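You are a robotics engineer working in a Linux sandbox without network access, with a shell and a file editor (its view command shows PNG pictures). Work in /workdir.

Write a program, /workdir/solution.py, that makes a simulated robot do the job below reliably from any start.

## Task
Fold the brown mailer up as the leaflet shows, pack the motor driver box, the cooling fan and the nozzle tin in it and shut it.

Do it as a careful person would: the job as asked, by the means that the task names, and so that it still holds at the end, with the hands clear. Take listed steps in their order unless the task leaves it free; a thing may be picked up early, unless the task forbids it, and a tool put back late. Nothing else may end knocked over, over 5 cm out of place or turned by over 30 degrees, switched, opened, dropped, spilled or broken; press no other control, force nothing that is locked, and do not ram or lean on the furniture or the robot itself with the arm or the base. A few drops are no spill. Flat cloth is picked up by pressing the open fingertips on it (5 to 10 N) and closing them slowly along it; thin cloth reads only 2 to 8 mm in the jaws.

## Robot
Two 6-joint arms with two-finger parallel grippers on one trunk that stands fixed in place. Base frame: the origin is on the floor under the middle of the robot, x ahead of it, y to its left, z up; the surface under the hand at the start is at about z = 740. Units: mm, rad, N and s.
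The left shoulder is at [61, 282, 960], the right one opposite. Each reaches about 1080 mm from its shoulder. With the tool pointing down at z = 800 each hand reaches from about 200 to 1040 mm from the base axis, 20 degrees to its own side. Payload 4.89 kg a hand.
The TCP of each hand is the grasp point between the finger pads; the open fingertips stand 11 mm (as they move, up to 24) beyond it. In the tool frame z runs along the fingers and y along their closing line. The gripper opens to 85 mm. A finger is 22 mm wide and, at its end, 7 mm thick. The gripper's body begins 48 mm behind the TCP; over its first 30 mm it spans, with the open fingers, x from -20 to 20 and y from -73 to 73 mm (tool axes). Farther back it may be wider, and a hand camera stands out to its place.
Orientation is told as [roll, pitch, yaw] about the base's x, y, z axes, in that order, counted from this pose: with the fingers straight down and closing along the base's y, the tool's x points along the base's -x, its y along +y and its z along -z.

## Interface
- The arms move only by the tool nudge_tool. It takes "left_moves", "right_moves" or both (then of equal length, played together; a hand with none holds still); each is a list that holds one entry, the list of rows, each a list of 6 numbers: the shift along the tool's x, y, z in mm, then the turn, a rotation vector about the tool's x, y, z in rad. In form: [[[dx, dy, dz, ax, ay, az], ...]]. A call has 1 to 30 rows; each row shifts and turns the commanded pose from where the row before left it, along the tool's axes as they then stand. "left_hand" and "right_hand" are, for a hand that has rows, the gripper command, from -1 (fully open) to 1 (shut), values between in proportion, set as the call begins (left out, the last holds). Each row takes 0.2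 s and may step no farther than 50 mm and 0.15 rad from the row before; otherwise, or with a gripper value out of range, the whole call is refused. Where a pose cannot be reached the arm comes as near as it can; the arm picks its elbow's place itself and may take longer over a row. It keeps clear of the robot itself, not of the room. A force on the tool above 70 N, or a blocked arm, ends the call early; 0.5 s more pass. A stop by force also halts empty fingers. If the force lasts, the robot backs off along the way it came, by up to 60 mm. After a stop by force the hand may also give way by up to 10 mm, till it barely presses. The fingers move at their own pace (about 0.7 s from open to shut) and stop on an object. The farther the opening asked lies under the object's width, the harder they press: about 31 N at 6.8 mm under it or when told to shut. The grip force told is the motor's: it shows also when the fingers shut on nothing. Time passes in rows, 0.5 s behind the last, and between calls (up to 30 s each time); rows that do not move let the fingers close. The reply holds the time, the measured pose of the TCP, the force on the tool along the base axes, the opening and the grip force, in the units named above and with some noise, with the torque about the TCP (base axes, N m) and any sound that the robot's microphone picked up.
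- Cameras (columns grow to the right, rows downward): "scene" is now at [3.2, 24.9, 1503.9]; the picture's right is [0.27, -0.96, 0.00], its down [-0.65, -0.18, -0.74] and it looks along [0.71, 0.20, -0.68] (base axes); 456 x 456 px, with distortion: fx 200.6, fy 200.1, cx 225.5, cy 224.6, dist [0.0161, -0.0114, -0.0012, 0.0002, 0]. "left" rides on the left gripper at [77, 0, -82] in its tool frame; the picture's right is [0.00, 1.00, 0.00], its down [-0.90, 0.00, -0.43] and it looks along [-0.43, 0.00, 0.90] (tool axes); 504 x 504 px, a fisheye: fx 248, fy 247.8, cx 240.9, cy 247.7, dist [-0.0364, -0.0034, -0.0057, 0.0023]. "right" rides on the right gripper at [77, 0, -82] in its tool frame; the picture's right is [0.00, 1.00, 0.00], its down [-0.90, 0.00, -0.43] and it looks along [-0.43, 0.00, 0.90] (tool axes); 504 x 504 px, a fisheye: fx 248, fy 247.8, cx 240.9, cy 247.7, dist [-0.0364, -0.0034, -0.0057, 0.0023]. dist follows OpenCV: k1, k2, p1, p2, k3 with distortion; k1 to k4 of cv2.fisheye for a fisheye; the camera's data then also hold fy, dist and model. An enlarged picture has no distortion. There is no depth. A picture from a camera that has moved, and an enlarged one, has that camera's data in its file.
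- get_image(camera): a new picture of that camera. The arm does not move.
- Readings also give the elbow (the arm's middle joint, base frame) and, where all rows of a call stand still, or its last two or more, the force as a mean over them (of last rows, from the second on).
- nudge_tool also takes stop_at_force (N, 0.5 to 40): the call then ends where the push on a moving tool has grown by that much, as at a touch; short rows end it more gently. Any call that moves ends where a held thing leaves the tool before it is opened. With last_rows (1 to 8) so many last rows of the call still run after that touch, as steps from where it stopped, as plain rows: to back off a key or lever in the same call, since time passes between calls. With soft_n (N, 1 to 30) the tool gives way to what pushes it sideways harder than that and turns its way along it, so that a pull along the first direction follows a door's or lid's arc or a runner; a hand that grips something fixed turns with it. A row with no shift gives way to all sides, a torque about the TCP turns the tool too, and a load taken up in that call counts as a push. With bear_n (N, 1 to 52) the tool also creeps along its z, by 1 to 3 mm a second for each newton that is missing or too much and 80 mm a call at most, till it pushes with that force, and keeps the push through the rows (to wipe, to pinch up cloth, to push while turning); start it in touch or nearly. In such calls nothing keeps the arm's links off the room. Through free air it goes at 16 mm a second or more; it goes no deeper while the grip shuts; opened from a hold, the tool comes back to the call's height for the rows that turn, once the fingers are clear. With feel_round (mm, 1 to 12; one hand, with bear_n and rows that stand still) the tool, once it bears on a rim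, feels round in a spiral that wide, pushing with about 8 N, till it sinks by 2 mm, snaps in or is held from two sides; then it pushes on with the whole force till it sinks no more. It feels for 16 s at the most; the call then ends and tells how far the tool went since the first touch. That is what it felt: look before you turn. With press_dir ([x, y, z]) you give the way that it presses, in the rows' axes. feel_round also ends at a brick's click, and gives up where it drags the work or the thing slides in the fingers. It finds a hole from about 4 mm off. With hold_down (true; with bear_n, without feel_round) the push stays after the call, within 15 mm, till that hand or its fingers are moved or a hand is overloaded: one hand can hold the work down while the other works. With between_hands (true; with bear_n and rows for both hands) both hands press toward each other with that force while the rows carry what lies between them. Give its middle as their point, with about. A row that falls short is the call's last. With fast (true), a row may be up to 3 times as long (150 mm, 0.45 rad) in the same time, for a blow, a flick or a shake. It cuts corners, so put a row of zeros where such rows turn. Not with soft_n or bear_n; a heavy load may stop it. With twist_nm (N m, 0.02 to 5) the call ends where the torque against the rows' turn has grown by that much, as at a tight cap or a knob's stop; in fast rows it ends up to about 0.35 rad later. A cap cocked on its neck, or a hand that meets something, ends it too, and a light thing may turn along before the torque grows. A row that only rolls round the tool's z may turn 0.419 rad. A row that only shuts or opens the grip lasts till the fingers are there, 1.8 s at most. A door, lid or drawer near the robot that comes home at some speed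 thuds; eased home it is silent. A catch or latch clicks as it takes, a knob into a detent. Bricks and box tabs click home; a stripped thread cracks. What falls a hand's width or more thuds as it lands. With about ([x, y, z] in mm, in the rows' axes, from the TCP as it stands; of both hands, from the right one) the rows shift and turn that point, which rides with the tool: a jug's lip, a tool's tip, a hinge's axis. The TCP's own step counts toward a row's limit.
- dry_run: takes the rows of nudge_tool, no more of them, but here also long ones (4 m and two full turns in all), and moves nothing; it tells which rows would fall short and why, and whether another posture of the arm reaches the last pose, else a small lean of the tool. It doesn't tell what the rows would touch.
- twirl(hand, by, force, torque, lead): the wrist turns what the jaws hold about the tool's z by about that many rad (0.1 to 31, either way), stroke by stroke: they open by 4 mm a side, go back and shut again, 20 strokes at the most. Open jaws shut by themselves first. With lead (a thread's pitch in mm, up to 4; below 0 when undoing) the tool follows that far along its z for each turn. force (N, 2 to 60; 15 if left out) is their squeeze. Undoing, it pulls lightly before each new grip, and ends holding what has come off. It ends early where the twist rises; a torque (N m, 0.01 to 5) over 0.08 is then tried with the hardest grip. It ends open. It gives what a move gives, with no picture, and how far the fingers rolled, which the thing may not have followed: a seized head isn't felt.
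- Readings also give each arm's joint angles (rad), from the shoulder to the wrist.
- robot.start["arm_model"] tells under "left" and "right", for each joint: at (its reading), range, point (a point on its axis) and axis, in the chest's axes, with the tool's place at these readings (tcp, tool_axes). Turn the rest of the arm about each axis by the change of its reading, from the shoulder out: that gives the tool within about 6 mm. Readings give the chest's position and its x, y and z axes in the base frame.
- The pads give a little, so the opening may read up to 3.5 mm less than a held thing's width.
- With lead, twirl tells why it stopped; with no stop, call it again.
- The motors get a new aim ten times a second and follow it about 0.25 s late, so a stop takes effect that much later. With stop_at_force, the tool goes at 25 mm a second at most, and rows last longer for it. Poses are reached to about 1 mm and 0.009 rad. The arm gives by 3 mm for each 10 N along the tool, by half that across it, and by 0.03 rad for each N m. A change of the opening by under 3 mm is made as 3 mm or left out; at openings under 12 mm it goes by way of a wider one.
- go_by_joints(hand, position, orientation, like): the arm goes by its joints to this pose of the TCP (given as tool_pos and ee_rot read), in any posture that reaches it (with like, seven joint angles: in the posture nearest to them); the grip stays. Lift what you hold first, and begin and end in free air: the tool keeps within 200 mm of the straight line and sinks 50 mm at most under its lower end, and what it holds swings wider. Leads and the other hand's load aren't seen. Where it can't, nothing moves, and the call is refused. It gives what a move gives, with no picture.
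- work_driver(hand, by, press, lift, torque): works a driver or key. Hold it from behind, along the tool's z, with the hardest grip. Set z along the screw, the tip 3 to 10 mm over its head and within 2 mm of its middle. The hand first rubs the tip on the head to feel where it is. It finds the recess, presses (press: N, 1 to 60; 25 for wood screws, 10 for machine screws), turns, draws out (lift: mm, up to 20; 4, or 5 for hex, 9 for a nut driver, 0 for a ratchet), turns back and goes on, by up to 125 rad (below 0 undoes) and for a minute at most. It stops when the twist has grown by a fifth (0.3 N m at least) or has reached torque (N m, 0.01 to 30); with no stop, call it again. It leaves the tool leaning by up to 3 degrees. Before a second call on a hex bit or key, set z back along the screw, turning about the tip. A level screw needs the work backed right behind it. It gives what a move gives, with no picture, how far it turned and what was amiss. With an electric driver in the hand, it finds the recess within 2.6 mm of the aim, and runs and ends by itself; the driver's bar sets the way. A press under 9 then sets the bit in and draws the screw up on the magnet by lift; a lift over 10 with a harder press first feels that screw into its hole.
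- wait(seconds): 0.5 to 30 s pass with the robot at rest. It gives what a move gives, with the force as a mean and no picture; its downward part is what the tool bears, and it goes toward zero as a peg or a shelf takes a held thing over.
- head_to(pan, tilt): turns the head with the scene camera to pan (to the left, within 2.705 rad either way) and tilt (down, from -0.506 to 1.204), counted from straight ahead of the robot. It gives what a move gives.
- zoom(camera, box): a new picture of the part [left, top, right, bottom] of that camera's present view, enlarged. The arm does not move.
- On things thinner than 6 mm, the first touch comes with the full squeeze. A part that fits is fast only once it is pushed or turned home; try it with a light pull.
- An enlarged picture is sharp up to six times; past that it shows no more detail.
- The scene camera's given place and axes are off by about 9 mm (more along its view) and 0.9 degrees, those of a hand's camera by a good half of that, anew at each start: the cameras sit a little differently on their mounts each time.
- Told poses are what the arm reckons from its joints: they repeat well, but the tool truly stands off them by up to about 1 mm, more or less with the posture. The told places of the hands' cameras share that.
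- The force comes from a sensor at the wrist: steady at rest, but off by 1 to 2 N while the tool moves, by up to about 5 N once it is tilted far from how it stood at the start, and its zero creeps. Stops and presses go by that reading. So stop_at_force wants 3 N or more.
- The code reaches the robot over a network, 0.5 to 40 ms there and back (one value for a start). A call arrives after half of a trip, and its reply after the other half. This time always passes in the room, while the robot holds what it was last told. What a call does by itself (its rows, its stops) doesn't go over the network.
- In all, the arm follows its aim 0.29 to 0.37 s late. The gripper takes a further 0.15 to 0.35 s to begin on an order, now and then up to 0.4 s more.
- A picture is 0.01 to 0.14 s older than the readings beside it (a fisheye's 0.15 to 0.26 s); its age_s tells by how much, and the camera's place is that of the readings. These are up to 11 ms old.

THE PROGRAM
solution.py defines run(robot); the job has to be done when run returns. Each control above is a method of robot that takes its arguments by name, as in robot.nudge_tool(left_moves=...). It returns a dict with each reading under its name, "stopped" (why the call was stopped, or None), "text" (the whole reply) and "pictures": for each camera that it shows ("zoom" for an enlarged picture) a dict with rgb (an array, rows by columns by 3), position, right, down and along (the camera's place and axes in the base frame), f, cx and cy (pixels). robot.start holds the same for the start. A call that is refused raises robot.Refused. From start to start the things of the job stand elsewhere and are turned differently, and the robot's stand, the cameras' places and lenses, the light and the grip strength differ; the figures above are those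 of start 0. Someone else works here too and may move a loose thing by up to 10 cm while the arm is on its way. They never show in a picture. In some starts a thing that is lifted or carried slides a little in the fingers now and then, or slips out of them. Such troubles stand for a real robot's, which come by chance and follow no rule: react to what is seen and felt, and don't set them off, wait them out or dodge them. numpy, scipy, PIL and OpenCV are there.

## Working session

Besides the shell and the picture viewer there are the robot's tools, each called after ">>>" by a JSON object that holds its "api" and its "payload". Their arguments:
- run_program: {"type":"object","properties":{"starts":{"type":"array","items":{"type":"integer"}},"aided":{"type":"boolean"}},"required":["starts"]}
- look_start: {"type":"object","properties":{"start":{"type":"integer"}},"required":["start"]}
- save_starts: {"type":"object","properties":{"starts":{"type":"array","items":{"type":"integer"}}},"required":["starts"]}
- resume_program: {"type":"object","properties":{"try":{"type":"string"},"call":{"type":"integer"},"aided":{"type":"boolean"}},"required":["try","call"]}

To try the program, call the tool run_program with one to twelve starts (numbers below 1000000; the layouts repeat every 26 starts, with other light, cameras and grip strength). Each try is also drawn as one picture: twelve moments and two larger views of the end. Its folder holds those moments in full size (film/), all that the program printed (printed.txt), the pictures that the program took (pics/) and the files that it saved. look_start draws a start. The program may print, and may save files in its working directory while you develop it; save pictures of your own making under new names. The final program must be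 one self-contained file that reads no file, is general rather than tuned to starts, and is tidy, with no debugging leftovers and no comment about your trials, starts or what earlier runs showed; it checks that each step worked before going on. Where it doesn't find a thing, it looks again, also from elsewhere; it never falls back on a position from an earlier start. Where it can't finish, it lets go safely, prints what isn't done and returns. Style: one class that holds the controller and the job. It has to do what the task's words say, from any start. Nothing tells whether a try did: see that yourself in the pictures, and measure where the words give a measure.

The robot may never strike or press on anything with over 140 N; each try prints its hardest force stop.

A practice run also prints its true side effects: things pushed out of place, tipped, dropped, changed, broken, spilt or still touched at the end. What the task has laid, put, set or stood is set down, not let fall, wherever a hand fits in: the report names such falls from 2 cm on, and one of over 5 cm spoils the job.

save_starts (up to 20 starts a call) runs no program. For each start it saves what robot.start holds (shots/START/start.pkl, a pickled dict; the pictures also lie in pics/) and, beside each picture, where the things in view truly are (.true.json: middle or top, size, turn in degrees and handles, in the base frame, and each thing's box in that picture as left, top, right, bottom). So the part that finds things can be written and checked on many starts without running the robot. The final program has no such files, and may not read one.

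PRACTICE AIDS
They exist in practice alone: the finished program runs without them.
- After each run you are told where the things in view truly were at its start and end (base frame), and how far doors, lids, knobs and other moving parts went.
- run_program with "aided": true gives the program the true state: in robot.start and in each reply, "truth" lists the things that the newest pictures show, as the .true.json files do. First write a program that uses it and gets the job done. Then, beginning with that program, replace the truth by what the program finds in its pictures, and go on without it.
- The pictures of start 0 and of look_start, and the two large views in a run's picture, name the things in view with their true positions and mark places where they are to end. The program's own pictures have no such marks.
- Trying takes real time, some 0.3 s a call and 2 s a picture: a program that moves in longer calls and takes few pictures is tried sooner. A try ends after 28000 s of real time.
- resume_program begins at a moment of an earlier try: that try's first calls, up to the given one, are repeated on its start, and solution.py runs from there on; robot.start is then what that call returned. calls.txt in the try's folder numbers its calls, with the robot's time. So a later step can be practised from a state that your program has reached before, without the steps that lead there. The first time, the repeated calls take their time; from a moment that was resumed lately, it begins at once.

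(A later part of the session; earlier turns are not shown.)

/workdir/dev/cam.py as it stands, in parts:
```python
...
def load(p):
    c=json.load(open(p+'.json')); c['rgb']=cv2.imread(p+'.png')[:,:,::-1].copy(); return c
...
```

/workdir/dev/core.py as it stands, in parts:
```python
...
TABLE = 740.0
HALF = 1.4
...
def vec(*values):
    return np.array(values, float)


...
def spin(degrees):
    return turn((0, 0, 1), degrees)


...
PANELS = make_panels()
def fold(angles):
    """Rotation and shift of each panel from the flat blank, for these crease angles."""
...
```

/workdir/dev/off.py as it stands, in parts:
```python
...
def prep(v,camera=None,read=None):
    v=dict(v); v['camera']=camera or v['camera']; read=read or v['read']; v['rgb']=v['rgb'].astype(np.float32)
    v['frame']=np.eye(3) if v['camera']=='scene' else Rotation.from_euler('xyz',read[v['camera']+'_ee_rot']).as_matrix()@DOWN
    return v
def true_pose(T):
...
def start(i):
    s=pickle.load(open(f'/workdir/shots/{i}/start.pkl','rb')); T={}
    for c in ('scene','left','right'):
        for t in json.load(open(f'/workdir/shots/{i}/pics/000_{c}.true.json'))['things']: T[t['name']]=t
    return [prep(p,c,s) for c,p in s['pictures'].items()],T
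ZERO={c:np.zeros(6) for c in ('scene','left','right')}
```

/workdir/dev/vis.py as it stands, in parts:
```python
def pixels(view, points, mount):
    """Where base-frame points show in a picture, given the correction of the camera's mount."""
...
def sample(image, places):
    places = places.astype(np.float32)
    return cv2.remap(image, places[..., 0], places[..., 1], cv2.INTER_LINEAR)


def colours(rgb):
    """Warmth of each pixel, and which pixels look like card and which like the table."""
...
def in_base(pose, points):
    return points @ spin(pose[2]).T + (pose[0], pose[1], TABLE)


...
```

```bash
cd /workdir && cat dev/geo.py dev/arm.py dev/off.py dev/last.sh dev/mont.py dev/cam.py; cat /tmp/c.py /tmp/t.py /tmp/fp.py; ls runs | tail -30; ls shots | head -40
```

```text
"""offline checks: hand point cloud vs panels, Fake robot with IK"""
import sys; sys.path.insert(0,'/workdir/dev')
exec(open('/workdir/dev/core.py').read())
from arm import arms
from functools import lru_cache
np.set_printoptions(precision=1,suppress=True,linewidth=200)
def box(x,y,z,h=3.):
    g=[np.linspace(a,b,max(2,int(abs(b-a)/h)+2)) for a,b in (x,y,z)]
    P=np.stack(np.meshgrid(*g,indexing='ij'),-1); m=np.zeros(P.shape[:3],bool)
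    m[[0,-1]]=1; m[:,[0,-1]]=1; m[:,:,[0,-1]]=1; return P[m]
def link(a,b,r,hx):
    a,b=vec(*a),vec(*b); L=np.linalg.norm(b-a); d=(b-a)/L; P=box((-hx,hx),(-r,r),(-r*.7,L+r*.7),4)
    return np.c_[P[:,0],a+np.outer(P[:,2],d)+np.outer(P[:,1],(d[1],-d[0]))]
def cyl(r,z0,z1): return np.array([(r*cos(a),r*sin(a),z) for a in range(0,360,10) for z in np.arange(z0,z1,6)])
@lru_cache(None)
def cloud(w):
    """tool frame, origin TCP"""
    t=tip_reach(w); h=w/2; q=0.8*(1-w/85); P={}
    pad=box((-11,11),(h,h+6.5),(t-37.5,t),2); ex=np.abs(pad[:,0])-6; ez=pad[:,2]-(t-5); k=(ex>0)&(ez>0)&(np.hypot(ex,ez)>5.3); pad=pad[~k]
    kn=(30.6+31.5*np.cos(q)+6.1*np.sin(q),-138.4+54.9+31.5*np.sin(q)-6.1*np.cos(q))
    half={'pad':pad,'backing':box((-7.5,7.5),(h+6.5,h+13),(t-42,t-7)),'follower':link((h+8,t-44),(h+25,t-51),5,13.5),
          'knuckle':np.r_[link((h+25,t-51),kn,6,10),link((30.6,-83.5),kn,7,10)],'link':link((13.2,-77.5),(h+7.5,t-44.5),5,19.5)}
    for n,p in half.items(): P[n]=np.r_[p,p*(1,-1,1)]
    P['body']=np.r_[box((-19.5,19.5),(-37,37),(-90,-62),4),cyl(37.5,-170,-85),cyl(42,-290,-170)]
    P['box']=box((-55,-30),(-20,20),(-132,-92),5); P['camera']=np.r_[box((63,102),(-20,20),(-121,-80),5),box((30,70),(-8,8),(-125,-105),5)]
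    return P
def polydist(Q,O):
    O=np.array(O,float); d=np.full(len(Q),1e9); ins=np.zeros(len(Q),bool)
    for a,b in zip(O,np.roll(O,-1,0)):
        e=b-a; L=e@e
        if L<1e-9: continue
        t=np.clip((Q-a)@e/L,0,1); d=np.minimum(d,np.linalg.norm(Q-a-np.outer(t,e),axis=1))
        if e[1]: ins^=((a[1]>Q[:,1])!=(b[1]>Q[:,1]))&(Q[:,0]<a[0]+(Q[:,1]-a[1])*e[0]/e[1])
    return np.where(ins,0,d)
def hand_pts(side,point,att,w,finger=0):
    m=Motion.__new__(Motion); m.origin=vec(0,0,0); m.yaw=0
    p,R=m.path(side,[(point,att)],w,finger)[0][:2]
    return {n:p+P@R.T for n,P in cloud(w).items()}
ab=lambda n:''.join(w[0] for w in n.split('_')) if '_' in n else n
def clear(side,point,att,w,angles,finger=0,lim=8,other=None,skip=('base',)):
    H=hand_pts(side,point,att,w,finger); F=fold(angles); out=[]
    for n,(R,t) in F.items():
        if n in skip: continue
        res=[]
        for k,P in H.items():
            Q=(P-t)@R; dz=np.abs(Q[:,2]-HALF)-HALF; m=dz<lim
            if m.any():
                d=np.hypot(polydist(Q[m,:2],PANELS[n][3]),np.maximum(dz[m],0)).min()
                if d<lim: res.append(f'{k}{d:.0f}')
        if res: out.append(f'{ab(n)}:'+','.join(res))
    res=[f'{k}{P[:,2].min():.0f}' for k,P in H.items() if P[:,2].min()<lim]
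    if res: out.append('TABLE:'+','.join(res))
    if other is not None:
        from scipy.spatial import cKDTree
        T=cKDTree(np.concatenate(list(hand_pts(*other).values())))
        d,k=min((T.query(P)[0].min(),k) for k,P in H.items()); out.append(f'other:{k}{d:.0f}')
    return ' '.join(out)
class Fake:
    class Refused(Exception): pass
    def __init__(s,verbose=True):
        import pickle
        s.A=arms(); s.start=pickle.load(open('/workdir/shots/0/start.pkl','rb')); s.r={k:v for k,v in s.start.items() if k!='pictures'}; s.r['stopped']=None; s.r['text']=''
        s.q={h:np.array(s.start[h+'_joint angles']) for h in s.A}; s.n=0; s.verbose=verbose
        s.P={h:(np.array(s.start[h+'_tool_pos']),Rotation.from_euler('xyz',s.start[h+'_ee_rot']).as_matrix()@DOWN) for h in s.A}
    def nudge_tool(s,**a):
        s.n+=1
        for h in s.A:
            if h+'_moves' not in a: continue
            rows=a[h+'_moves'][0]; p,R=s.P[h]; jump=0; bad=0; low=1e9; w2=9
            for r in rows:
                assert np.linalg.norm(r[:3])<=50 and np.linalg.norm(r[3:])<=0.15
                p=p+R@vec(*r[:3]); R=R@Rotation.from_rotvec(r[3:]).as_matrix()
                q,ok=s.A[h].ik(p,R,s.q[h]); jump=max(jump,np.abs(q-s.q[h]).max()); bad+=not ok; s.q[h]=q
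                J=s.A[h].fk(q)[2][3:]; low=min([low]+[z-TABLE for x,y,z in J if x>540]); w2=min(w2,abs(np.sin(q[5])))
            s.P[h]=(p,R)
            if h+'_hand' in a: s.r[h+'_gripper_width']=(1-a[h+'_hand'])*42.5
            s.r[h+'_tool_pos']=list(p); s.r[h+'_ee_rot']=list(Rotation.from_matrix(R@DOWN).as_euler('xyz'))
            if bad or jump>0.3 or low<95 or w2<0.3 or abs(q[6])>2.9: print(f'  !! call {s.n} {h} bad{bad} jump{jump:.2f} low{low:.0f} sinw2 {w2:.2f} q',np.degrees(q).round())
        s.r['time_s']+=len(rows)*0.2+0.5
        return dict(s.r)
    def __getattr__(s,k): return lambda **a: dict(s.r)
import numpy as np
from scipy.spatial.transform import Rotation as Rot
import pickle
def rod(a,t):
    K=np.array([[0,-a[2],a[1]],[a[2],0,-a[0]],[-a[1],a[0],0]]); return np.eye(3)+np.sin(t)*K+(1-np.cos(t))*K@K
class Arm:
    def __init__(s,m,chest=(0,0,960)):
        s.at=np.array(m['at']); s.rng=np.array(m['range']); s.pt=np.array(m['point'])+chest; s.ax=np.array(m['axis'])
        s.tcp=np.array(m['tcp'])+chest; s.R=np.array(m['tool_axes']).T; s.J=[0,1,3,4,5,6]
    def fk(s,q):
        R=np.eye(3); t=np.zeros(3); pts=[];axs=[]
        for j in s.J:
            pts.append(R@s.pt[j]+t); axs.append(R@s.ax[j])
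            Q=rod(s.ax[j]/np.linalg.norm(s.ax[j]),q[j]-s.at[j]); t=t+R@(s.pt[j]-Q@s.pt[j]); R=R@Q
        return R@s.tcp+t,R@s.R,np.array(pts),np.array(axs)
    def ik(s,p,R,q=None,it=60):
        q=(s.at if q is None else q).copy()
        for i in range(it):
            a,A,pts,axs=s.fk(q)
            e=np.r_[p-a,200*Rot.from_matrix(R@A.T).as_rotvec()]
            if np.linalg.norm(e)<0.3: return q,True
            J=np.vstack([np.cross(axs,a-pts).T,200*axs.T])
            d=np.linalg.solve(J.T@J+100*np.eye(6),J.T@e); d*=min(1,0.25/np.abs(d).max())
            q[s.J]+=d; q=np.clip(q,s.rng[:,0],s.rng[:,1])
        return q,False
def arms():
    m=pickle.load(open('/workdir/shots/0/start.pkl','rb'))['arm_model']
    return {h:Arm(m[h]) for h in m}
"""offline helpers"""
import pickle,time,json,glob
for _f in ('core','vis'): exec(open(f'/workdir/dev/{_f}.py').read())
np.set_printoptions(precision=1,suppress=True,linewidth=200)
def prep(v,camera=None,read=None):
    v=dict(v); v['camera']=camera or v['camera']; read=read or v['read']; v['rgb']=v['rgb'].astype(np.float32)
    v['frame']=np.eye(3) if v['camera']=='scene' else Rotation.from_euler('xyz',read[v['camera']+'_ee_rot']).as_matrix()@DOWN
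    return v
def true_pose(T):
    g=lambda n:T.get('brown mailer '+n,T.get(n)); m=T['brown mailer']
    P={'front wall':(0,-56.5),'back wall':(0,56.5),'left outer wall':(-88.3,0),'right outer wall':(88.3,0)}
    pairs=[((0,0),m['centre'][:2])]+[(P[n],g(n)['pivot'][:2]) for n in P if g(n)]
    for h,sd in (('left',-1),('right',1)):
        t=g(h+' inner wall')
        if t and abs(t['centre'][2]-741.4)<1.5 and abs(t['now'])<3: pairs+=[((sd*198.1,0),t['centre'][:2]),((sd*224.4,0),t['handles'][0][:2]),((sd*164.1,0),t['pivot'][:2])]
    def res(x): return np.r_[np.concatenate([x[:2]+spin(x[2])[:2,:2]@vec(*a)-b for a,b in pairs]),x[2]-m['yaw']]
    return least_squares(res,vec(*m['centre'][:2],m['yaw'])).x
def start(i):
    s=pickle.load(open(f'/workdir/shots/{i}/start.pkl','rb')); T={}
    for c in ('scene','left','right'):
        for t in json.load(open(f'/workdir/shots/{i}/pics/000_{c}.true.json'))['things']: T[t['name']]=t
    return [prep(p,c,s) for c,p in s['pictures'].items()],T
ZERO={c:np.zeros(6) for c in ('scene','left','right')}
#!/bin/bash
# montage of the zoom pictures of the newest run: last.sh cols size
cd /workdir; R=$(ls -d runs/* | tail -1); python3 dev/mont.py /tmp/a.png ${1:-3} ${2:-400} $R/pics/*zoom.png; echo $R
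import sys,cv2,numpy as np
# usage: mont.py out cols size files...
out,cols,size=sys.argv[1],int(sys.argv[2]),int(sys.argv[3])
ims=[]
for f in sys.argv[4:]:
    im=cv2.imread(f); h,w=im.shape[:2]; k=size/max(h,w)
    im=cv2.resize(im,None,fx=k,fy=k,interpolation=cv2.INTER_CUBIC if k>1 else cv2.INTER_AREA)
    cv2.putText(im,f.split('/')[-1][:-4],(3,14),0,0.45,(0,255,0),1)
    ims.append(im)
H=max(i.shape[0] for i in ims); W=max(i.shape[1] for i in ims)
ims=[cv2.copyMakeBorder(i,0,H-i.shape[0],0,W-i.shape[1],0) for i in ims]
while len(ims)%cols: ims.append(ims[0]*0)
cv2.imwrite(out,np.vstack([np.hstack(ims[i:i+cols]) for i in range(0,len(ims),cols)]))
import numpy as np, cv2, json
def load(p):
    c=json.load(open(p+'.json')); c['rgb']=cv2.imread(p+'.png')[:,:,::-1].copy(); return c
def project(c,P):
    M=np.array([c['right'],c['down'],c['along']],float)
    q=(P-np.array(c['position']))@M.T
    x,y,z=q[...,0],q[...,1],q[...,2]
    fy=c.get('fy',c['f'])
    if c.get('model')=='fisheye':
        r=np.hypot(x,y)+1e-9; t=np.arctan2(r,z); k=c['dist']
        td=t*(1+k[0]*t**2+k[1]*t**4+k[2]*t**6+k[3]*t**8)
        a,b=x/r*td,y/r*td
    else:
        a,b=x/z,y/z
        if 'dist' in c:
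            k1,k2,p1,p2,k3=c['dist']; r2=a*a+b*b; f=1+k1*r2+k2*r2**2+k3*r2**3
            a,b=a*f+2*p1*a*b+p2*(r2+2*a*a), b*f+p1*(r2+2*b*b)+2*p2*a*b
    return np.stack([c['f']*a+c['cx'],fy*b+c['cy']],-1)
def rect(c,o,yaw,ur,vr,z,res):
    u=np.arange(ur[0],ur[1],res); v=np.arange(vr[1],vr[0],-res)
    U,Vv=np.meshgrid(u,v); a=np.radians(yaw)
    P=np.stack([o[0]+U*np.cos(a)-Vv*np.sin(a),o[1]+U*np.sin(a)+Vv*np.cos(a),U*0+z],-1)
    m=project(c,P).astype(np.float32)
    return cv2.remap(c['rgb'],m[...,0],m[...,1],cv2.INTER_CUBIC)
exec(open('/workdir/dev/off.py').read())
R={}
for s in (0,15,12,13):
    V=[prep(v) for v in pickle.load(open(f'runs/041_start{s}/views.pkl','rb'))]
    tp=true_pose(V[0]['truth']); W=[v for v in V if v['tag'][:3] in('cal','bla')]
    t=time.time(); cams=sorted({v['camera'] for v in W})
    pose,M,n=fit(W,ZERO,tp+(8,-8,1),{},PANELS,(20,12,6,3,3),cams)
    print(s,pose-tp,n,f'{time.time()-t:.1f}s',{c:M[c].round(2) for c in cams})
    for v in W:
        p1,_,n=fit([v],M,pose,{},PANELS,(3,3)); P,N,S=find_edges(v,M[v['camera']],pose,{},PANELS,4)
        e=((S-pixels(v,in_base(pose,P),M[v['camera']]))*N).sum(1)
        sc=v['f']/np.linalg.norm(in_base(pose,P)-v['position'],axis=1)
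        print('   ',v['camera'],v['tag'],p1-pose,n,f'mean{e.mean():.2f} sd{e.std():.2f}')
        if v['camera']!='scene':
          for p,x in zip(P,e/sc): R.setdefault((round(abs(p[0])/4)*4,round(p[1]/4)*4),[]).append(x)
im=np.full((900,600,3),255,np.uint8)
for (u,v),x in R.items():
    m=np.median(x); cv2.circle(im,(int(40+2*u),int(620-2*v)),4,(int(np.clip(128-m*100,0,255)),128,int(np.clip(128+m*100,0,255))),-1)
    if abs(m)>0.45 and len(x)>3: cv2.putText(im,f'{m:.1f}',(int(48+2*u),int(624-2*v)),0,0.35,(0,0,0))
cv2.imwrite('/tmp/a.png',im)
import sys
exec(open('/workdir/dev/geo.py').read()); exec(open('/workdir/dev/fold.py').read()); exec(open('/workdir/dev/lid.py').read())
class Dbg:
    def log(s,tag,*a): print(tag,s.robot.n,end='; ')
    def snap(s,**k): pass
    def locate(s): s.angles={'lid':-31 if s.robot.n<10 and sys.argv[1]=="e11" else 0,'back':89.3}
exec(open(f'/workdir/dev/{sys.argv[1]}.py').read())
j=Job(Fake()); j.origin=vec(708,23,TABLE); j.yaw=-98
j.go(-1,[((220,0,150),attitude())],0); j.go(1,[((220,0,150),attitude())],0)
seq(j)
print(j.reading['time_s'])
import sys
exec(open('/workdir/dev/geo.py').read()); exec(open('/workdir/dev/fold.py').read()); exec(open('/workdir/dev/lid.py').read())
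class F2(Fake):
    def __init__(s): super().__init__(); s.poses=[]; s.el={}; s.tag='start'
    def nudge_tool(s,**a):
        for h in s.A:
            if h+'_moves' not in a: continue
            p,R=s.P[h]; q=s.q[h]; w=(1-a[h+'_hand'])*42.5 if h+'_hand' in a else s.r[h+'_gripper_width']
            for r in a[h+'_moves'][0]:
                p=p+R@vec(*r[:3]); R=R@Rotation.from_rotvec(r[3:]).as_matrix(); s.poses.append((p,R,int(min(85,w))))
                q,ok=s.A[h].ik(p,R,q); k=(s.n+1,h[0]); s.el[k]=min(s.el.get(k,999),np.degrees(q[3]) if ok else 0)
        return super().nudge_tool(**a)
class J(Shutting):
    def log(s,tag,*a): s.tags[s.robot.n]=tag
    def snap(s,**k): pass
    def locate(s): s.angles={}
def sim(x,y,yaw):
    j=J(F2()); j.tags={}; j.origin=vec(x,y,TABLE); j.yaw=yaw
    j.move({'left':j.path(-1,[((0,0,100),attitude())]),'right':[(vec(600,-350,1000),DOWN)]})
    j.build(); j.let_go(-1,80); j.go(-1,[((220,0,150),attitude())]); j.go(1,[((220,0,150),attitude())])
    j.brace(-1); j.go(1,[((200,120,250),attitude(0,30,30))]); j.crease_tuck(1); j.lid=0
    j.go(1,[((210,40,220),attitude(0,60,10))]); j.fold_wing(1)
    j.let_go(-1,60); j.go(-1,[((220,60,200),attitude(0,50,10))]); j.go(1,[((150,-15,130),attitude(0,60,0))]); j.brace(1)
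    j.fold_wing(-1); j.go(-1,[((190,40,260),attitude(30,50,20)),((80,40,300),attitude(70,10,0))]); j.shut_lid(-1)
    nxt=lambda n:next((j.tags[k] for k in sorted(j.tags) if k>=n),'')
    print((x,y,yaw),[(f'{k[1]}{k[0]}:{nxt(k[0])}',round(v)) for k,v in sorted(j.robot.el.items(),key=lambda t:t[1])[:6]])
    return j
if len(sys.argv)>1:
    for a in sys.argv[1:]: sim(*map(float,a.split(',')))
else:
    j=sim(715,10,-98)
    im=np.full((500,700,3),255,np.uint8)
    for lim,col in ((45,(200,200,255)),(24,(0,0,255))):
      for p,R,w in j.robot.poses:
        P=np.concatenate(list(cloud(w).values()))@R.T+p-j.origin; P=P[P[:,2]<lim]@spin(j.yaw)
        for u,v,_ in P[::3]: cv2.circle(im,(int(350+u/2),int(300-v/2)),3,col,-1)
    for n,pn in PANELS.items(): cv2.polylines(im,[np.int32([(350+u/2,300-v/2) for u,v in pn[3]])],1,(0,80,120))
    for k in range(-600,601,100): cv2.line(im,(350+k//2,0),(350+k//2,500),(200,200,200)); cv2.line(im,(0,300+k//2),(700,300+k//2),(200,200,200))
    cv2.imwrite('/tmp/a.png',im)
015_start5
016_start5
017_start5
018_start5
019_start5
020_start4
021_start4
022_start4
023_start4
024_start4
025_start4
026_start4
027_start4
028_start4
029_start4
030_start4
031_start4
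032_start4
033_start4
034_start4
035_start4
036_start4
037_start4
038_start4
039_start4
040_start4
041_start0
041_start12
041_start13
041_start15
0
1
10
11
12
13
14
15
16
17
18
19
2
20
21
22
23
24
25
3
4
5
6
7
8
9
```

View /workdir/start0/pics/000_scene.png

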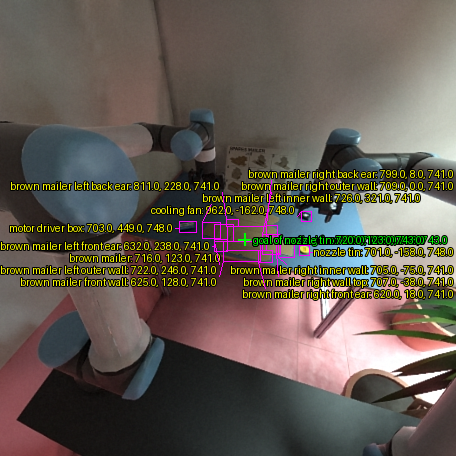

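```bash
cd /workdir && cat > /tmp/l.py <<'E'
exec(open('/workdir/dev/off.py').read())
for i in range(26):
    V,T=start(i); s=pickle.load(open(f'shots/{i}/start.pkl','rb'))
    p=true_pose(T)
    o=[]
    for n in T:
        if 'mailer' in n: continue
        c=np.array(T[n]['centre']); uv=spin(p[2]).T@(c-vec(p[0],p[1],0))
        o.append(f"{n.split()[-1]}({c[0]:.0f},{c[1]:.0f}|{uv[0]:.0f},{uv[1]:.0f},y{T[n].get('yaw',0):.0f})")
    print(i,p.round(),' '.join(o),'L',np.round(s['left_tool_pos']),'R',np.round(s['right_tool_pos']),np.round(s['head pan, tilt'],2) if 'head pan, tilt' in s else '')
print(s.keys()); print(json.dumps([t for t in T.values() if 'mailer' not in t['name']])[:1500])
E
python3 /tmp/l.py
```

```text
0 [716. 123. -93.] box(703,449|-325,-30,y118) fan(962,-162|271,261,y163) tin(701,-158|281,1,y-175) L [ 646.  290. 1034.] R [ 624. -123. 1014.] [0.3 0.7]
1 [769.  45. -61.] box(794,341|-246,166,y162) fan(801,-265|286,-123,y129) tin(719,-225|211,-175,y-152) L [ 692.  271. 1042.] R [ 534. -169. 1044.] [-0.  1.]
2 [812. -27.   9.] box(702,326|-53,366,y101) fan(738,-316|-119,-274,y-34) tin(649,-181|-185,-126,y-92) L [ 672.  312. 1058.] R [ 642. -340. 1037.] [0.1 0.8]
3 [714. 204. -44.] box(699,542|-246,232,y-56) fan(660,-30|124,-206,y-170) tin(636,-168|202,-322,y129) L [587. 500. 978.] R [ 614. -106. 1013.] [0.3 1. ]
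4 [ 706.   23. -100.] box(717,391|-364,-54,y156) fan(757,-275|284,103,y152) tin(921,-249|230,260,y77) L [ 531.  180. 1050.] R [ 652. -363. 1025.] [0.  0.7]
5 [739.  32. -87.] box(756,411|-378,34,y102) fan(908,-200|239,158,y-96) tin(820,-271|306,67,y49) L [ 700.  256. 1011.] R [ 646. -276.  989.] [0.1 0.8]
6 [735. -69. -79.] box(799,282|-331,133,y-26) fan(895,-328|286,106,y71) tin(665,-276|189,-109,y-151) L [ 551.  104. 1071.] R [ 503. -248. 1040.] [0.1 0.9]
7 [744.  43. -93.] box(900,248|-211,147,y70) fan(982,-141|173,246,y85) tin(754,-243|286,23,y-169) L [ 605.  269. 1055.] R [ 678. -299. 1005.] [-0.   0.7]
8 [762.  -5. -56.] box(789,281|-222,182,y-28) fan(743,-359|283,-214,y-15) tin(703,-251|171,-187,y138) L [ 696.  291. 1016.] R [ 590. -319. 1024.] [-0.1  0.8]
9 [ 775.   57. -126.] box(671,286|-124,-219,y-148) fan(682,-228|285,93,y-171) tin(803,-251|232,204,y165) L [ 517.  216. 1068.] R [ 553. -243.  988.] [-0.   0.7]
10 [749.  73. -71.] box(788,350|-250,125,y97) fan(833,-198|284,-8,y-43) tin(688,-224|262,-153,y6) L [ 648.  315. 1071.] R [ 623. -186. 1071.] [0.  0.8]
11 [ 772.    6. -122.] box(759,258|-208,-144,y-71) fan(976,-271|128,319,y-127) tin(790,-313|262,183,y112) L [ 645.  279. 1073.] R [ 646. -277. 1073.] [-0.1  0.6]
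12 [ 754.  -52. -104.] box(905,215|-296,83,y-139) fan(868,-295|209,168,y-101) tin(631,-209|181,-82,y-23) L [ 625.  143. 1044.] R [ 565. -326. 1034.] [-0.1  0.8]
13 [582. 508. -56.] box(333,689|-290,-104,y-7) fan(798,209|369,10,y-82) tin(639,251|245,-97,y-65) L [ 404.  589. 1017.] R [560.  34. 989.] [0.6 0.8]
14 [724.  23. -99.] box(842,328|-320,66,y-51) fan(792,-296|303,119,y149) tin(840,-210|211,152,y164) L [ 613.  224. 1048.] R [ 672. -240.  992.] [0.1 0.8]
15 [759. 183. -60.] box(756,425|-211,120,y94) fan(877,-85|291,-32,y88) tin(832,-195|363,-127,y-116) L [ 551.  323. 1013.] R [ 642. -215. 1042.] [0.1 0.7]
16 [818. -38.  20.] box(736,377|64,418,y-46) fan(806,-303|-102,-245,y-136) tin(712,-386|-218,-291,y-64) L [ 673.  220. 1057.] R [ 635. -369.  997.] [-0.1  0.9]
17 [743.   5. -71.] box(710,353|-340,81,y71) fan(829,-298|314,-15,y100) tin(749,-373|360,-115,y-106) L [ 534.  172. 1073.] R [ 657. -368. 1015.] [-0.1  1. ]
18 [ 741.  125. -113.] box(648,336|-159,-167,y-55) fan(840,-122|191,186,y-26) tin(648,-306|434,80,y-156) L [ 581.  224. 1015.] R [ 543. -140. 1076.] [0.1 0.8]
19 [ 748.   -1. -113.] box(669,342|-286,-206,y139) fan(796,-321|275,169,y80) tin(681,-328|327,66,y-176) L [535. 168. 974.] R [ 525. -325.  983.] [-0.   0.8]
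20 [758. 145. -61.] box(722,431|-268,108,y144) fan(692,-230|296,-239,y-38) tin(806,-238|358,-143,y-160) L [ 532.  343. 1049.] R [ 532. -177.  982.] [0.3 0.8]
21 [ 762.  -48. -108.] box(699,229|-245,-144,y61) fan(792,-354|282,121,y-111) tin(682,-405|364,32,y-69) L [ 667.  205. 1025.] R [ 547. -360. 1016.] [-0.   0.9]
22 [708. -41. -89.] box(861,219|-258,156,y-173) fan(755,-345|305,44,y143) tin(947,-241|203,237,y-53) L [ 594.  229. 1038.] R [ 568. -385. 1016.] [-0.2  0.7]
23 [ 743.  206. -119.] box(726,446|-201,-133,y-39) fan(903,-176|255,326,y127) tin(653,-95|306,68,y-95) L [ 553.  354. 1030.] R [ 549. -109. 1057.] [0.1 0.9]
24 [ 747.   87. -124.] box(731,436|-280,-209,y-145) fan(878,-277|228,312,y133) tin(783,-207|224,194,y156) L [ 566.  227. 1077.] R [ 563. -257. 1080.] [0.2 0.8]
25 [ 762.  261. -118.] box(703,499|-184,-163,y104) fan(790,-263|451,268,y74) tin(684,-69|328,84,y-167) L [ 579.  354. 1045.] R [ 553.  -92. 1047.] [0.1 0.7]
dict_keys(['stopped', 'text', 'time_s', 'left_tool_pos', 'left_ee_rot', 'left_wrist_force', 'left_ft_torque', 'left_gripper_width', 'left_gripper_force', 'left_joint angles', 'left_elbow', 'right_tool_pos', 'right_ee_rot', 'right_wrist_force', 'right_ft_torque', 'right_gripper_width', 'right_gripper_force', 'right_joint angles', 'right_elbow', 'chest position', 'chest axes', 'head pan, tilt', 'pictures', 'arm_model'])
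[{"name": "motor driver box", "centre": [703.0, 499.0, 748.0], "size": [82.0, 50.0, 17.0], "yaw": 104.0, "tilt": 0, "foot_top_z": [740.0, 757.0], "box": [449, 251, 473, 278]}, {"name": "cooling fan", "centre": [790.0, -263.0, 748.0], "size": [50.0, 50.0, 16.0], "yaw": 74.0, "tilt": 0, "foot_top_z": [740.0, 756.0], "box": [138, 289, 165, 319]}, {"name": "nozzle tin", "centre": [684.0, -69.0, 748.0], "size": [45.0, 45.0, 16.0], "yaw": -167.0, "tilt": 0, "foot_top_z": [740.0, 756.0], "box": [237, 246, 263, 274]}]
```

```bash
cd /workdir && cat > /tmp/m.py <<'E'
exec(open('/workdir/dev/off.py').read())
ims=[]
for s in (0,15,12,13):
    V=[prep(v) for v in pickle.load(open(f'runs/041_start{s}/views.pkl','rb'))]
    print(s,[(v['tag'],v['rgb'].shape[0]) for v in V])
    row=[cv2.resize(v['rgb'],(380,380),interpolation=cv2.INTER_AREA) for v in V if v['tag'] in('table','motor driver box','cooling fan','nozzle tin')]
    while len(row)<4: row.append(row[0]*0)
    ims.append(np.hstack(row))
cv2.imwrite('/tmp/a.png',np.vstack(ims)[:,:,::-1])
E
python3 /tmp/m.py
```

```text
0 [('wide', 456), ('table', 456), ('blank', 456), ('cal-60', 504), ('cal0', 504), ('cal60', 504), ('motor driver box', 504), ('motor driver box low', 504), ('cal-60', 504), ('cal0', 504), ('cal60', 504), ('cooling fan', 504), ('cooling fan low', 504), ('nozzle tin', 504), ('nozzle tin low', 504)]
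15 [('wide', 456), ('table', 456), ('blank', 456), ('cal-60', 504), ('cal0', 504), ('cal60', 504), ('motor driver box', 504), ('motor driver box low', 504)]
12 [('wide', 456), ('table', 456), ('blank', 456), ('cal-60', 504), ('cal0', 504), ('cal60', 504), ('motor driver box', 504), ('motor driver box low', 504), ('cal-60', 504), ('cal0', 504), ('cal60', 504), ('cooling fan', 504), ('cooling fan low', 504), ('nozzle tin', 504), ('nozzle tin low', 504)]
13 [('wide', 456), ('table', 456), ('blank', 456), ('cal-60', 504), ('cal0', 504), ('cal60', 504), ('motor driver box', 504), ('motor driver box low', 504), ('cal-60', 504), ('cal0', 504), ('cal60', 504), ('cooling fan', 504), ('cooling fan low', 504), ('nozzle tin', 504), ('nozzle tin low', 504)][ WARN:0@0.784] global loadsave.cpp:1063 imwrite_ Unsupported depth image for selected encoder is fallbacked to CV_8U.
```

View /tmp/a.png

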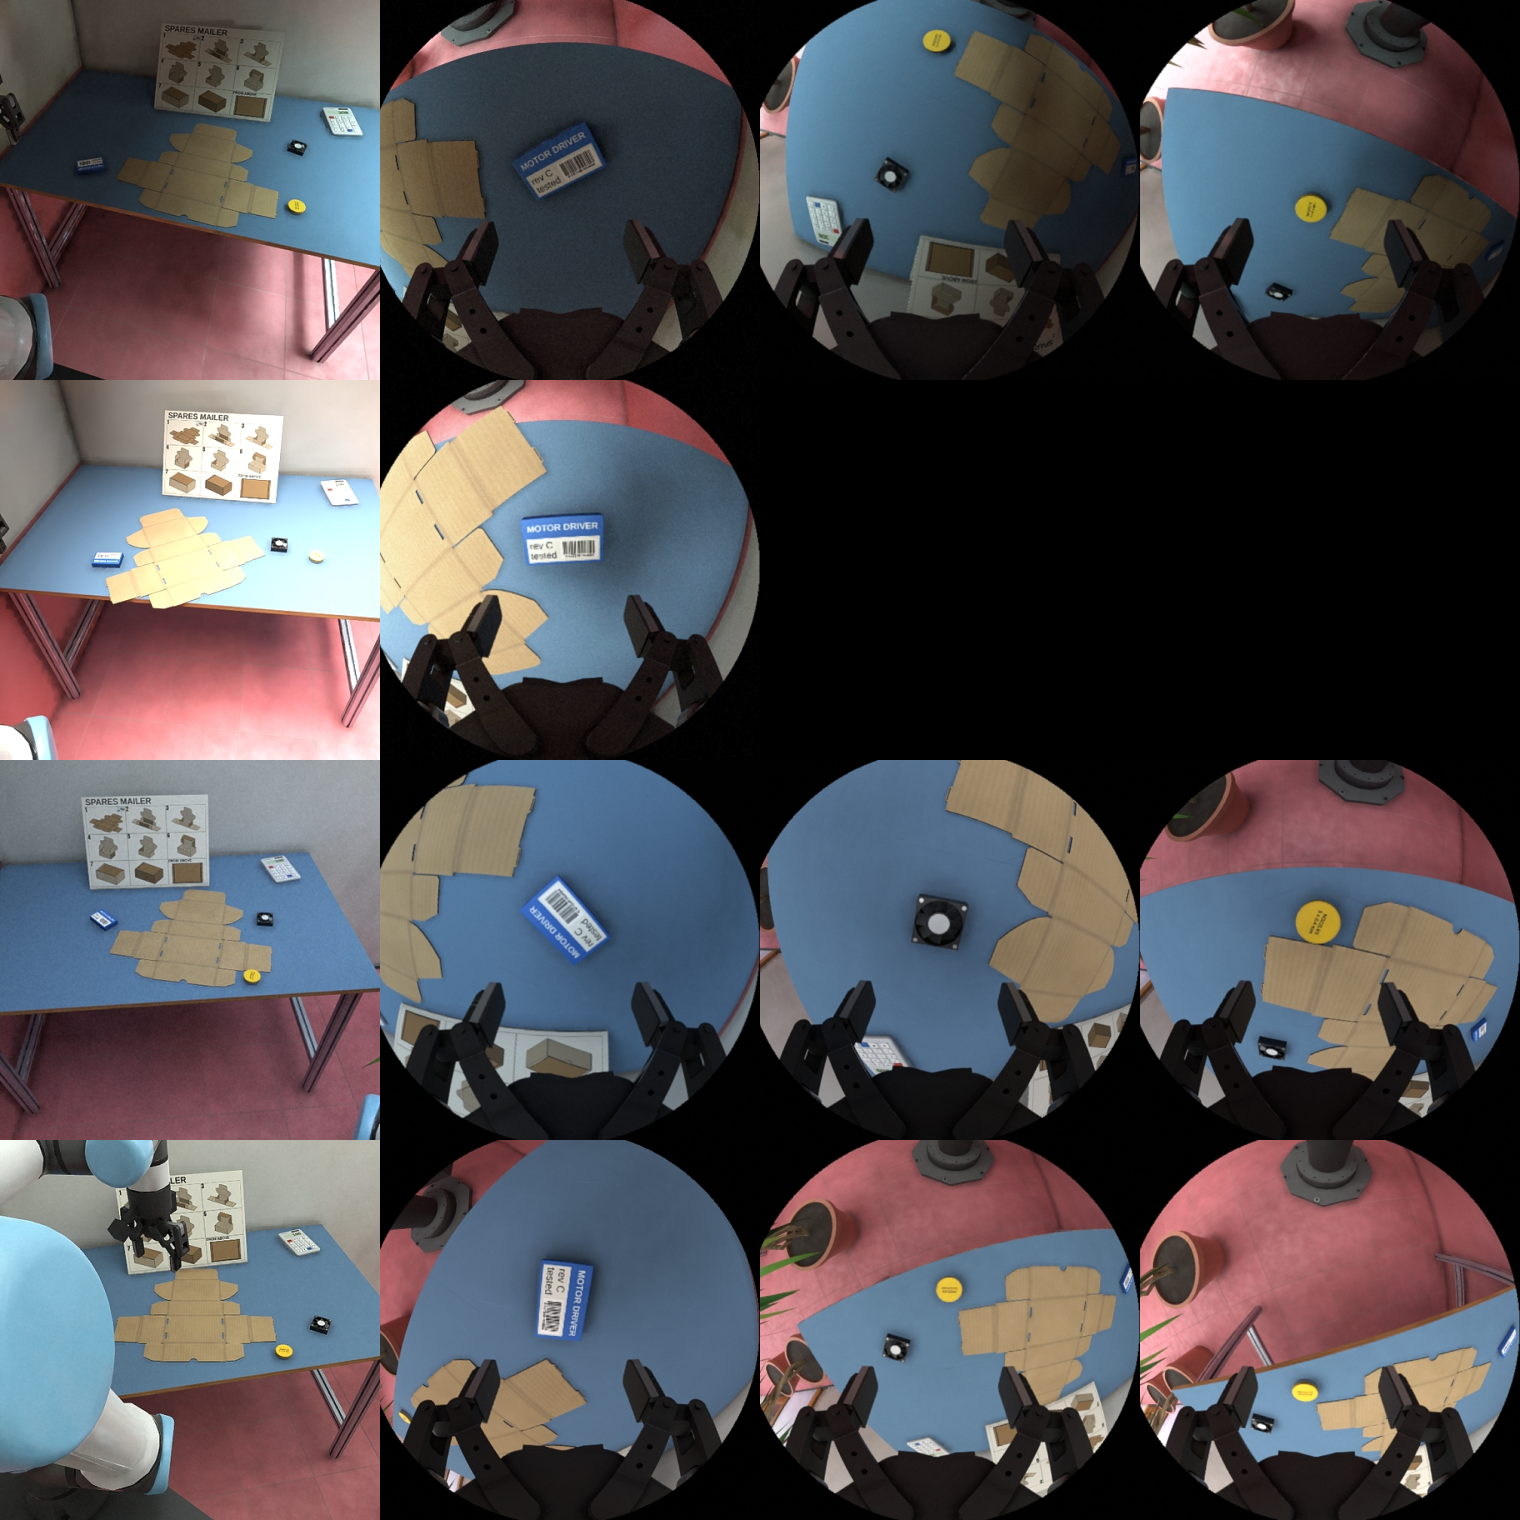

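```bash
cd /workdir && ls runs/040_start4 runs/040_start4/pics | head -40; head -c 600 runs/040_start4/calls.txt; tail -3 runs/040_start4/calls.txt | cut -c1-200; cat runs/041_start0/calls.txt | cut -c1-100 | head -12; python3 - <<'E'
import pickle
V=pickle.load(open('runs/041_start0/views.pkl','rb'))
print({k:(v if k not in('rgb','truth','read','fresh') else '') for k,v in V[1].items()})
print(V[4]['read']['text'])
E
grep -rh "out of reach" runs/041*/calls.txt runs/041*/printed.txt | head -3
```

```text
runs/040_start4:
calls.txt
film
film.png
pics
printed.txt
solution.py

runs/040_start4/pics:
197_scene.json
197_scene.png
204_scene.json
204_scene.png
205_zoom.json
205_zoom.png
207_zoom.json
207_zoom.png
209_zoom.json
209_zoom.png
219_zoom.json
219_zoom.png
1 2.2 s nudge_tool
2 4.0 s nudge_tool
3 4.9 s nudge_tool
4 6.5 s nudge_tool
5 7.8 s nudge_tool
6 9.9 s nudge_tool
7 12.4 s nudge_tool
8 13.9 s nudge_tool
9 15.5 s nudge_tool
10 18.2 s nudge_tool
11 19.3 s nudge_tool
12 22.2 s nudge_tool
13 23.0 s nudge_tool
14 24.4 s nudge_tool
15 28.3 s nudge_tool
16 29.9 s nudge_tool
17 31.6 s nudge_tool
18 32.6 s nudge_tool
19 36.5 s nudge_tool
20 37.9 s nudge_tool
21 40.8 s nudge_tool
22 44.1 s nudge_tool
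23 48.8 s nudge_tool
24 52.8 s nudge_tool
25 54.1 s nudge_tool
26 56.3 s nudge_tool
27 57.1 s nudge_tool
28 58.8 s nudge_tool
29 60.0 s nudge_tool
30 65.173 371.3 s nudge_tool
174 381.8 s wait
175 381.8 s zoom
1 4.0 s nudge_tool
2 4.0 s get_image
3 4.1 s zoom
4 4.1 s zoom
5 7.3 s nudge_tool
6 7.3 s get_image
7 9.9 s nudge_tool
8 10.0 s get_image
9 12.6 s nudge_tool
10 12.6 s get_image
11 16.0 s nudge_tool
12 16.1 s get_image
{'position': array([   4.1,   25.9, 1503.9]), 'right': array([ 2.696e-01, -9.630e-01,  5.000e-04]), 'down': array([-0.6514, -0.1827, -0.7364]), 'along': array([ 0.7093,  0.1982, -0.6765]), 'f': 423.7, 'cx': 189.3, 'cy': 195.1, 'age_s': 0.09, 'rgb': '', 'tag': 'table', 'camera': 'scene', 'truth': '', 'fresh': '', 'read': ''}
time_s: 9.9
left_tool_pos: [745.5, 121.5, 990.1]
left_ee_rot: [-0.004, 0.003, 0.002]
left_wrist_force: [-0.1, -0.2, 0.0]
left_mean force: [0.04, -0.15, 0.04]
left_ft_torque: [0.02, -0.01, 0.0]
left_gripper_width: 85.1
left_gripper_force: 0.1
left_joint angles: [0.23, 0.63, 0.0, 1.121, 1.749, 1.567, 0.232]
left_elbow: [301.9, 355.9, 1303.0]
right_tool_pos: [430.9, -478.9, 1080.4]
right_ee_rot: [0.0, 0.0, 0.002]
right_wrist_force: [0.7, -0.4, 0.1]
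right_mean force: [0.69, -0.21, 0.06]
right_ft_torque: [0.05, 0.11, 0.0]
right_gripper_width: 85.1
right_gripper_force: 0.0
right_joint angles: [-0.525, -0.335, 0.0, 2.007, 1.672, 1.569, -0.527]
right_elbow: [-58.0, -344.0, 1360.9]
left joints allow a turn about the tool's z of: [3.142, -2.793]
the right forearm leant on something, up to 26 N
chest position: [0.6, 0.8, 960.2]
chest axes: [[1.0, 0.0, -0.0005], [0.0, 1.0, -0.0009], [0.0005, 0.0009, 1.0]]
head pan, tilt: [0.272, 0.742]
```

```bash
cd /workdir && time python3 /tmp/fp.py 710,15,-100 720,140,-100 720,140,-95 690,140,-100 2>&1 | cut -c1-250
```

```text
  !! call 74 left bad0 jump0.36 low130 sinw2 0.70 q [ -1.  71.   0.  36.  80.  46. -37.]
(710.0, 15.0, -100.0) [('l74:back ear', 29), ('r12:under wing', 35), ('l146:lid 38', 35), ('r24:released', 36), ('r21:lid up', 39), ('l75:back ear', 41)]
  !! call 10 right bad1 jump0.14 low166 sinw2 1.00 q [18. 83.  0.  2. 88. 85. 28.]
  !! call 74 left bad0 jump0.43 low130 sinw2 0.75 q [ -9.  72.   0.  33.  72.  50. -46.]
(720.0, 140.0, -100.0) [('r10:peeled', 0), ('r11:rest', 16), ('r24:released', 18), ('r22:138', 19), ('r23:pressed', 19), ('l74:back ear', 20)]
  !! call 7 right bad2 jump0.27 low174 sinw2 1.00 q [17. 85.  0.  4. 91. 84. 22.]
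  !! call 8 right bad2 jump0.07 low136 sinw2 1.00 q [17. 88.  0.  2. 89. 84. 22.]
  !! call 9 right bad5 jump0.00 low136 sinw2 1.00 q [17. 88.  0.  2. 89. 84. 22.]
  !! call 10 right bad10 jump0.02 low97 sinw2 1.00 q [19. 90.  0.  2. 81. 84. 24.]
  !! call 11 right bad1 jump0.12 low136 sinw2 1.00 q [16. 80.  0.  6. 89. 84. 21.]
  !! call 12 right bad6 jump0.22 low5 sinw2 0.48 q [  5.  97.   0.   2.  66.  28. -14.]
  !! call 21 right bad5 jump0.14 low86 sinw2 0.42 q [10. 82.  0.  9. 55. 33. 50.]
  !! call 22 right bad6 jump0.09 low111 sinw2 0.55 q [19. 88.  0.  2. 55. 59. 45.]
  !! call 23 right bad20 jump0.00 low111 sinw2 0.86 q [19. 88.  0.  2. 55. 59. 45.]
  !! call 24 right bad12 jump0.22 low34 sinw2 0.55 q [ 2. 69.  0. 40. 78. 33. 55.]
  !! call 74 left bad0 jump0.31 low130 sinw2 0.73 q [-10.  67.   0.  45.  80.  49. -42.]
  !! call 107 right bad0 jump0.31 low347 sinw2 0.88 q [ 6. 56.  0. 28. 73. 62.  9.]
  !! call 108 right bad2 jump0.21 low276 sinw2 0.57 q [  7.  78.   0.   2.  60.  35. -71.]
  !! call 109 right bad1 jump0.11 low283 sinw2 0.56 q [ 11.  73.   0.  15.  76.  34. -66.]
(720.0, 140.0, -95.0) [('r7:edge', 0), ('r8:edge', 0), ('r9:edge', 0), ('r10:peeled', 0), ('r11:rest', 0), ('r12:under wing', 0)]
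  !! call 74 left bad0 jump0.30 low130 sinw2 0.75 q [ -9.  66.   0.  46.  78.  51. -46.]
(690.0, 140.0, -100.0) [('r10:peeled', 29), ('r11:rest', 34), ('r24:released', 35), ('r22:138', 35), ('r23:pressed', 35), ('l74:back ear', 37)]
real	0m14.418s
user	0m14.271s
sys	0m0.136s
```

```bash
cd /workdir && cat > dev/vis2.py <<'E'


def grid(centre, half, step, height=0.0):
    """Points of a level square above the table: rows along x, columns along y."""
    axis = np.arange(-half, half + step / 2, step)
    x, y = np.meshgrid(centre[0] + axis, centre[1] + axis, indexing="ij")
    return np.dstack([x, y, np.full_like(x, TABLE + height)])


def stencil(outlines, half, step):
    """Mask, on a grid about the origin, of what these outlines cover."""
    mask = np.zeros((2 * round(half / step) + 1,) * 2, np.uint8)
    for outline in outlines:
        cv2.fillPoly(mask, [np.int32((np.array(outline)[:, 1::-1] / step + len(mask) // 2) * 8 + 0.5)], 1, shift=3)
    return mask


def grown(mask, cells):
    return cv2.dilate(mask.astype(np.uint8), cv2.getStructuringElement(cv2.MORPH_ELLIPSE, (2 * cells + 1,) * 2))


def cast(points, eye, height=0.0):
    """Where points seem to lie on a level plane, seen from the eye."""
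    return eye + (points - eye) * ((eye[2] - TABLE - height) / (eye[2] - points[..., 2:]))


def search_mailer(view, mount, angles, centre, half, yaws):
    """Coarse pose of the mailer: where its outline covers most card and has most table round it."""
    step = 5.0
    points = grid(centre, half + 420, step)
    _, card, table = colours(sample(view["rgb"], pixels(view, points, mount)))
    evidence = card.astype(np.float32) - table
    placed = fold(angles)
    corners = [np.c_[panel[3], np.full(len(panel[3]), HALF)] @ placed[name][0].T + placed[name][1] for name, panel in PANELS.items()]
    best = (-np.inf, None)
    for yaw in yaws:
        shape = stencil([cast(in_base((*centre[:2], yaw), c), view["position"]) - (*centre[:2], 0) for c in corners], 420, step)
        pattern = 2.0 * shape - grown(shape, 6)
        scores = cv2.matchTemplate(evidence, pattern.astype(np.float32), cv2.TM_CCORR) / np.abs(pattern).sum()
        row, column = np.unravel_index(np.argmax(scores), scores.shape)
        if scores[row, column] > best[0]:
            best = (scores[row, column], vec(*points[row + 84, column + 84, :2], yaw))
    return best


def table_map(views, mounts, points):
    """Which points of the table's plane show bare table in some picture, and which show card."""
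    bare, covered = np.zeros((2, *points.shape[:2]), bool)
    for view in views:
        _, card, table = colours(sample(view["rgb"], pixels(view, points, mounts[view["camera"]])))
        bare |= cv2.morphologyEx(table.astype(np.uint8), cv2.MORPH_OPEN, np.ones((3, 3))) > 0
    return bare
E
cat > /tmp/s.py <<'E'
exec(open('/workdir/dev/off.py').read()); exec(open('/workdir/dev/vis2.py').read())
ims=[]
for i in range(26):
    V,T=start(i); tp=true_pose(T); sc=[v for v in V if v['camera']=='scene'][0]
    c=sc['position']+sc['along']*(sc['position'][2]-TABLE)/-sc['along'][2]
    t=time.time(); s,p=search_mailer(sc,ZERO['scene'],{},c,450,range(-180,180,5))
    print(i,c[:2].round(),f'{s:.2f}',(p-tp).round(),f'{time.time()-t:.1f}',end=' | ')
    P=grid(tp,800,5); B=table_map(V,ZERO,P)
    im=np.uint8(sample(sc['rgb'],pixels(sc,P,ZERO['scene']))); im[B]=im[B]//2+(0,0,127)
    ims.append(im[::-1,::-1][30:230])
ims+=[ims[0]*0]*4
cv2.imwrite('/tmp/a.png',np.vstack([np.hstack(ims[k:k+5]) for k in range(0,30,5)])[:,:,::-1])
E
python3 /tmp/s.py
```

```text
0 [805. 249.] 0.86 [30. -4. -2.] 0.4 | 1 [516. -11.] 0.87 [17. 24.  1.] 0.3 | 2 [718.  56.] 0.91 [16.  3.  1.] 0.3 | 3 [449. 168.] 0.86 [-26.  19.  -1.] 0.3 | 4 [992.   6.] 0.90 [6. 8. 0.] 0.3 | 5 [681. 107.] 0.84 [ 12. -10.   2.] 0.3 | 6 [539.  41.] 0.84 [-0. 10. -1.] 0.2 | 7 [840.  -8.] 0.91 [ -4. -21.   3.] 0.2 | 8 [664. -50.] 0.87 [ -4. -10.   1.] 0.2 | 9 [871. -43.] 0.91 [-4. 31.  1.] 0.3 | 10 [689.  25.] 0.89 [29.  7.  1.] 0.3 | 11 [1166. -131.] 0.85 [4. 8. 2.] 0.3 | 12 [753. -68.] 0.89 [ 4. -0. -1.] 0.2 | 13 [581. 461.] 0.70 [14. -7.  1.] 0.2 | 14 [806.  92.] 0.81 [-39.  -0.  -1.] 0.2 | 15 [895. 103.] 0.84 [17. 15. -0.] 0.2 | 16 [645. -35.] 0.89 [ 2. 13.  0.] 0.2 | 17 [517. -39.] 0.84 [-16.   6.  -4.] 0.2 | 18 [702.  63.]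 0.90 [11.  2. -2.] 0.2 | 19 [682.  -7.] 0.86 [  5. -11.  -2.] 0.2 | 20 [630. 201.] 0.90 [ 2. 21.  1.] 0.2 | 21 [621. -14.] 0.88 [14.  4. -2.] 0.2 | 22 [ 920. -230.] 0.88 [ 7.  6. -1.] 0.3 | 23 [554.  88.] 0.91 [-9. -3. -1.] 0.2 | 24 [797. 146.] 0.90 [19.  4. -1.] 0.2 | 25 [866.  49.] 0.89 [-11.   3.  -2.] 0.2 | 
```

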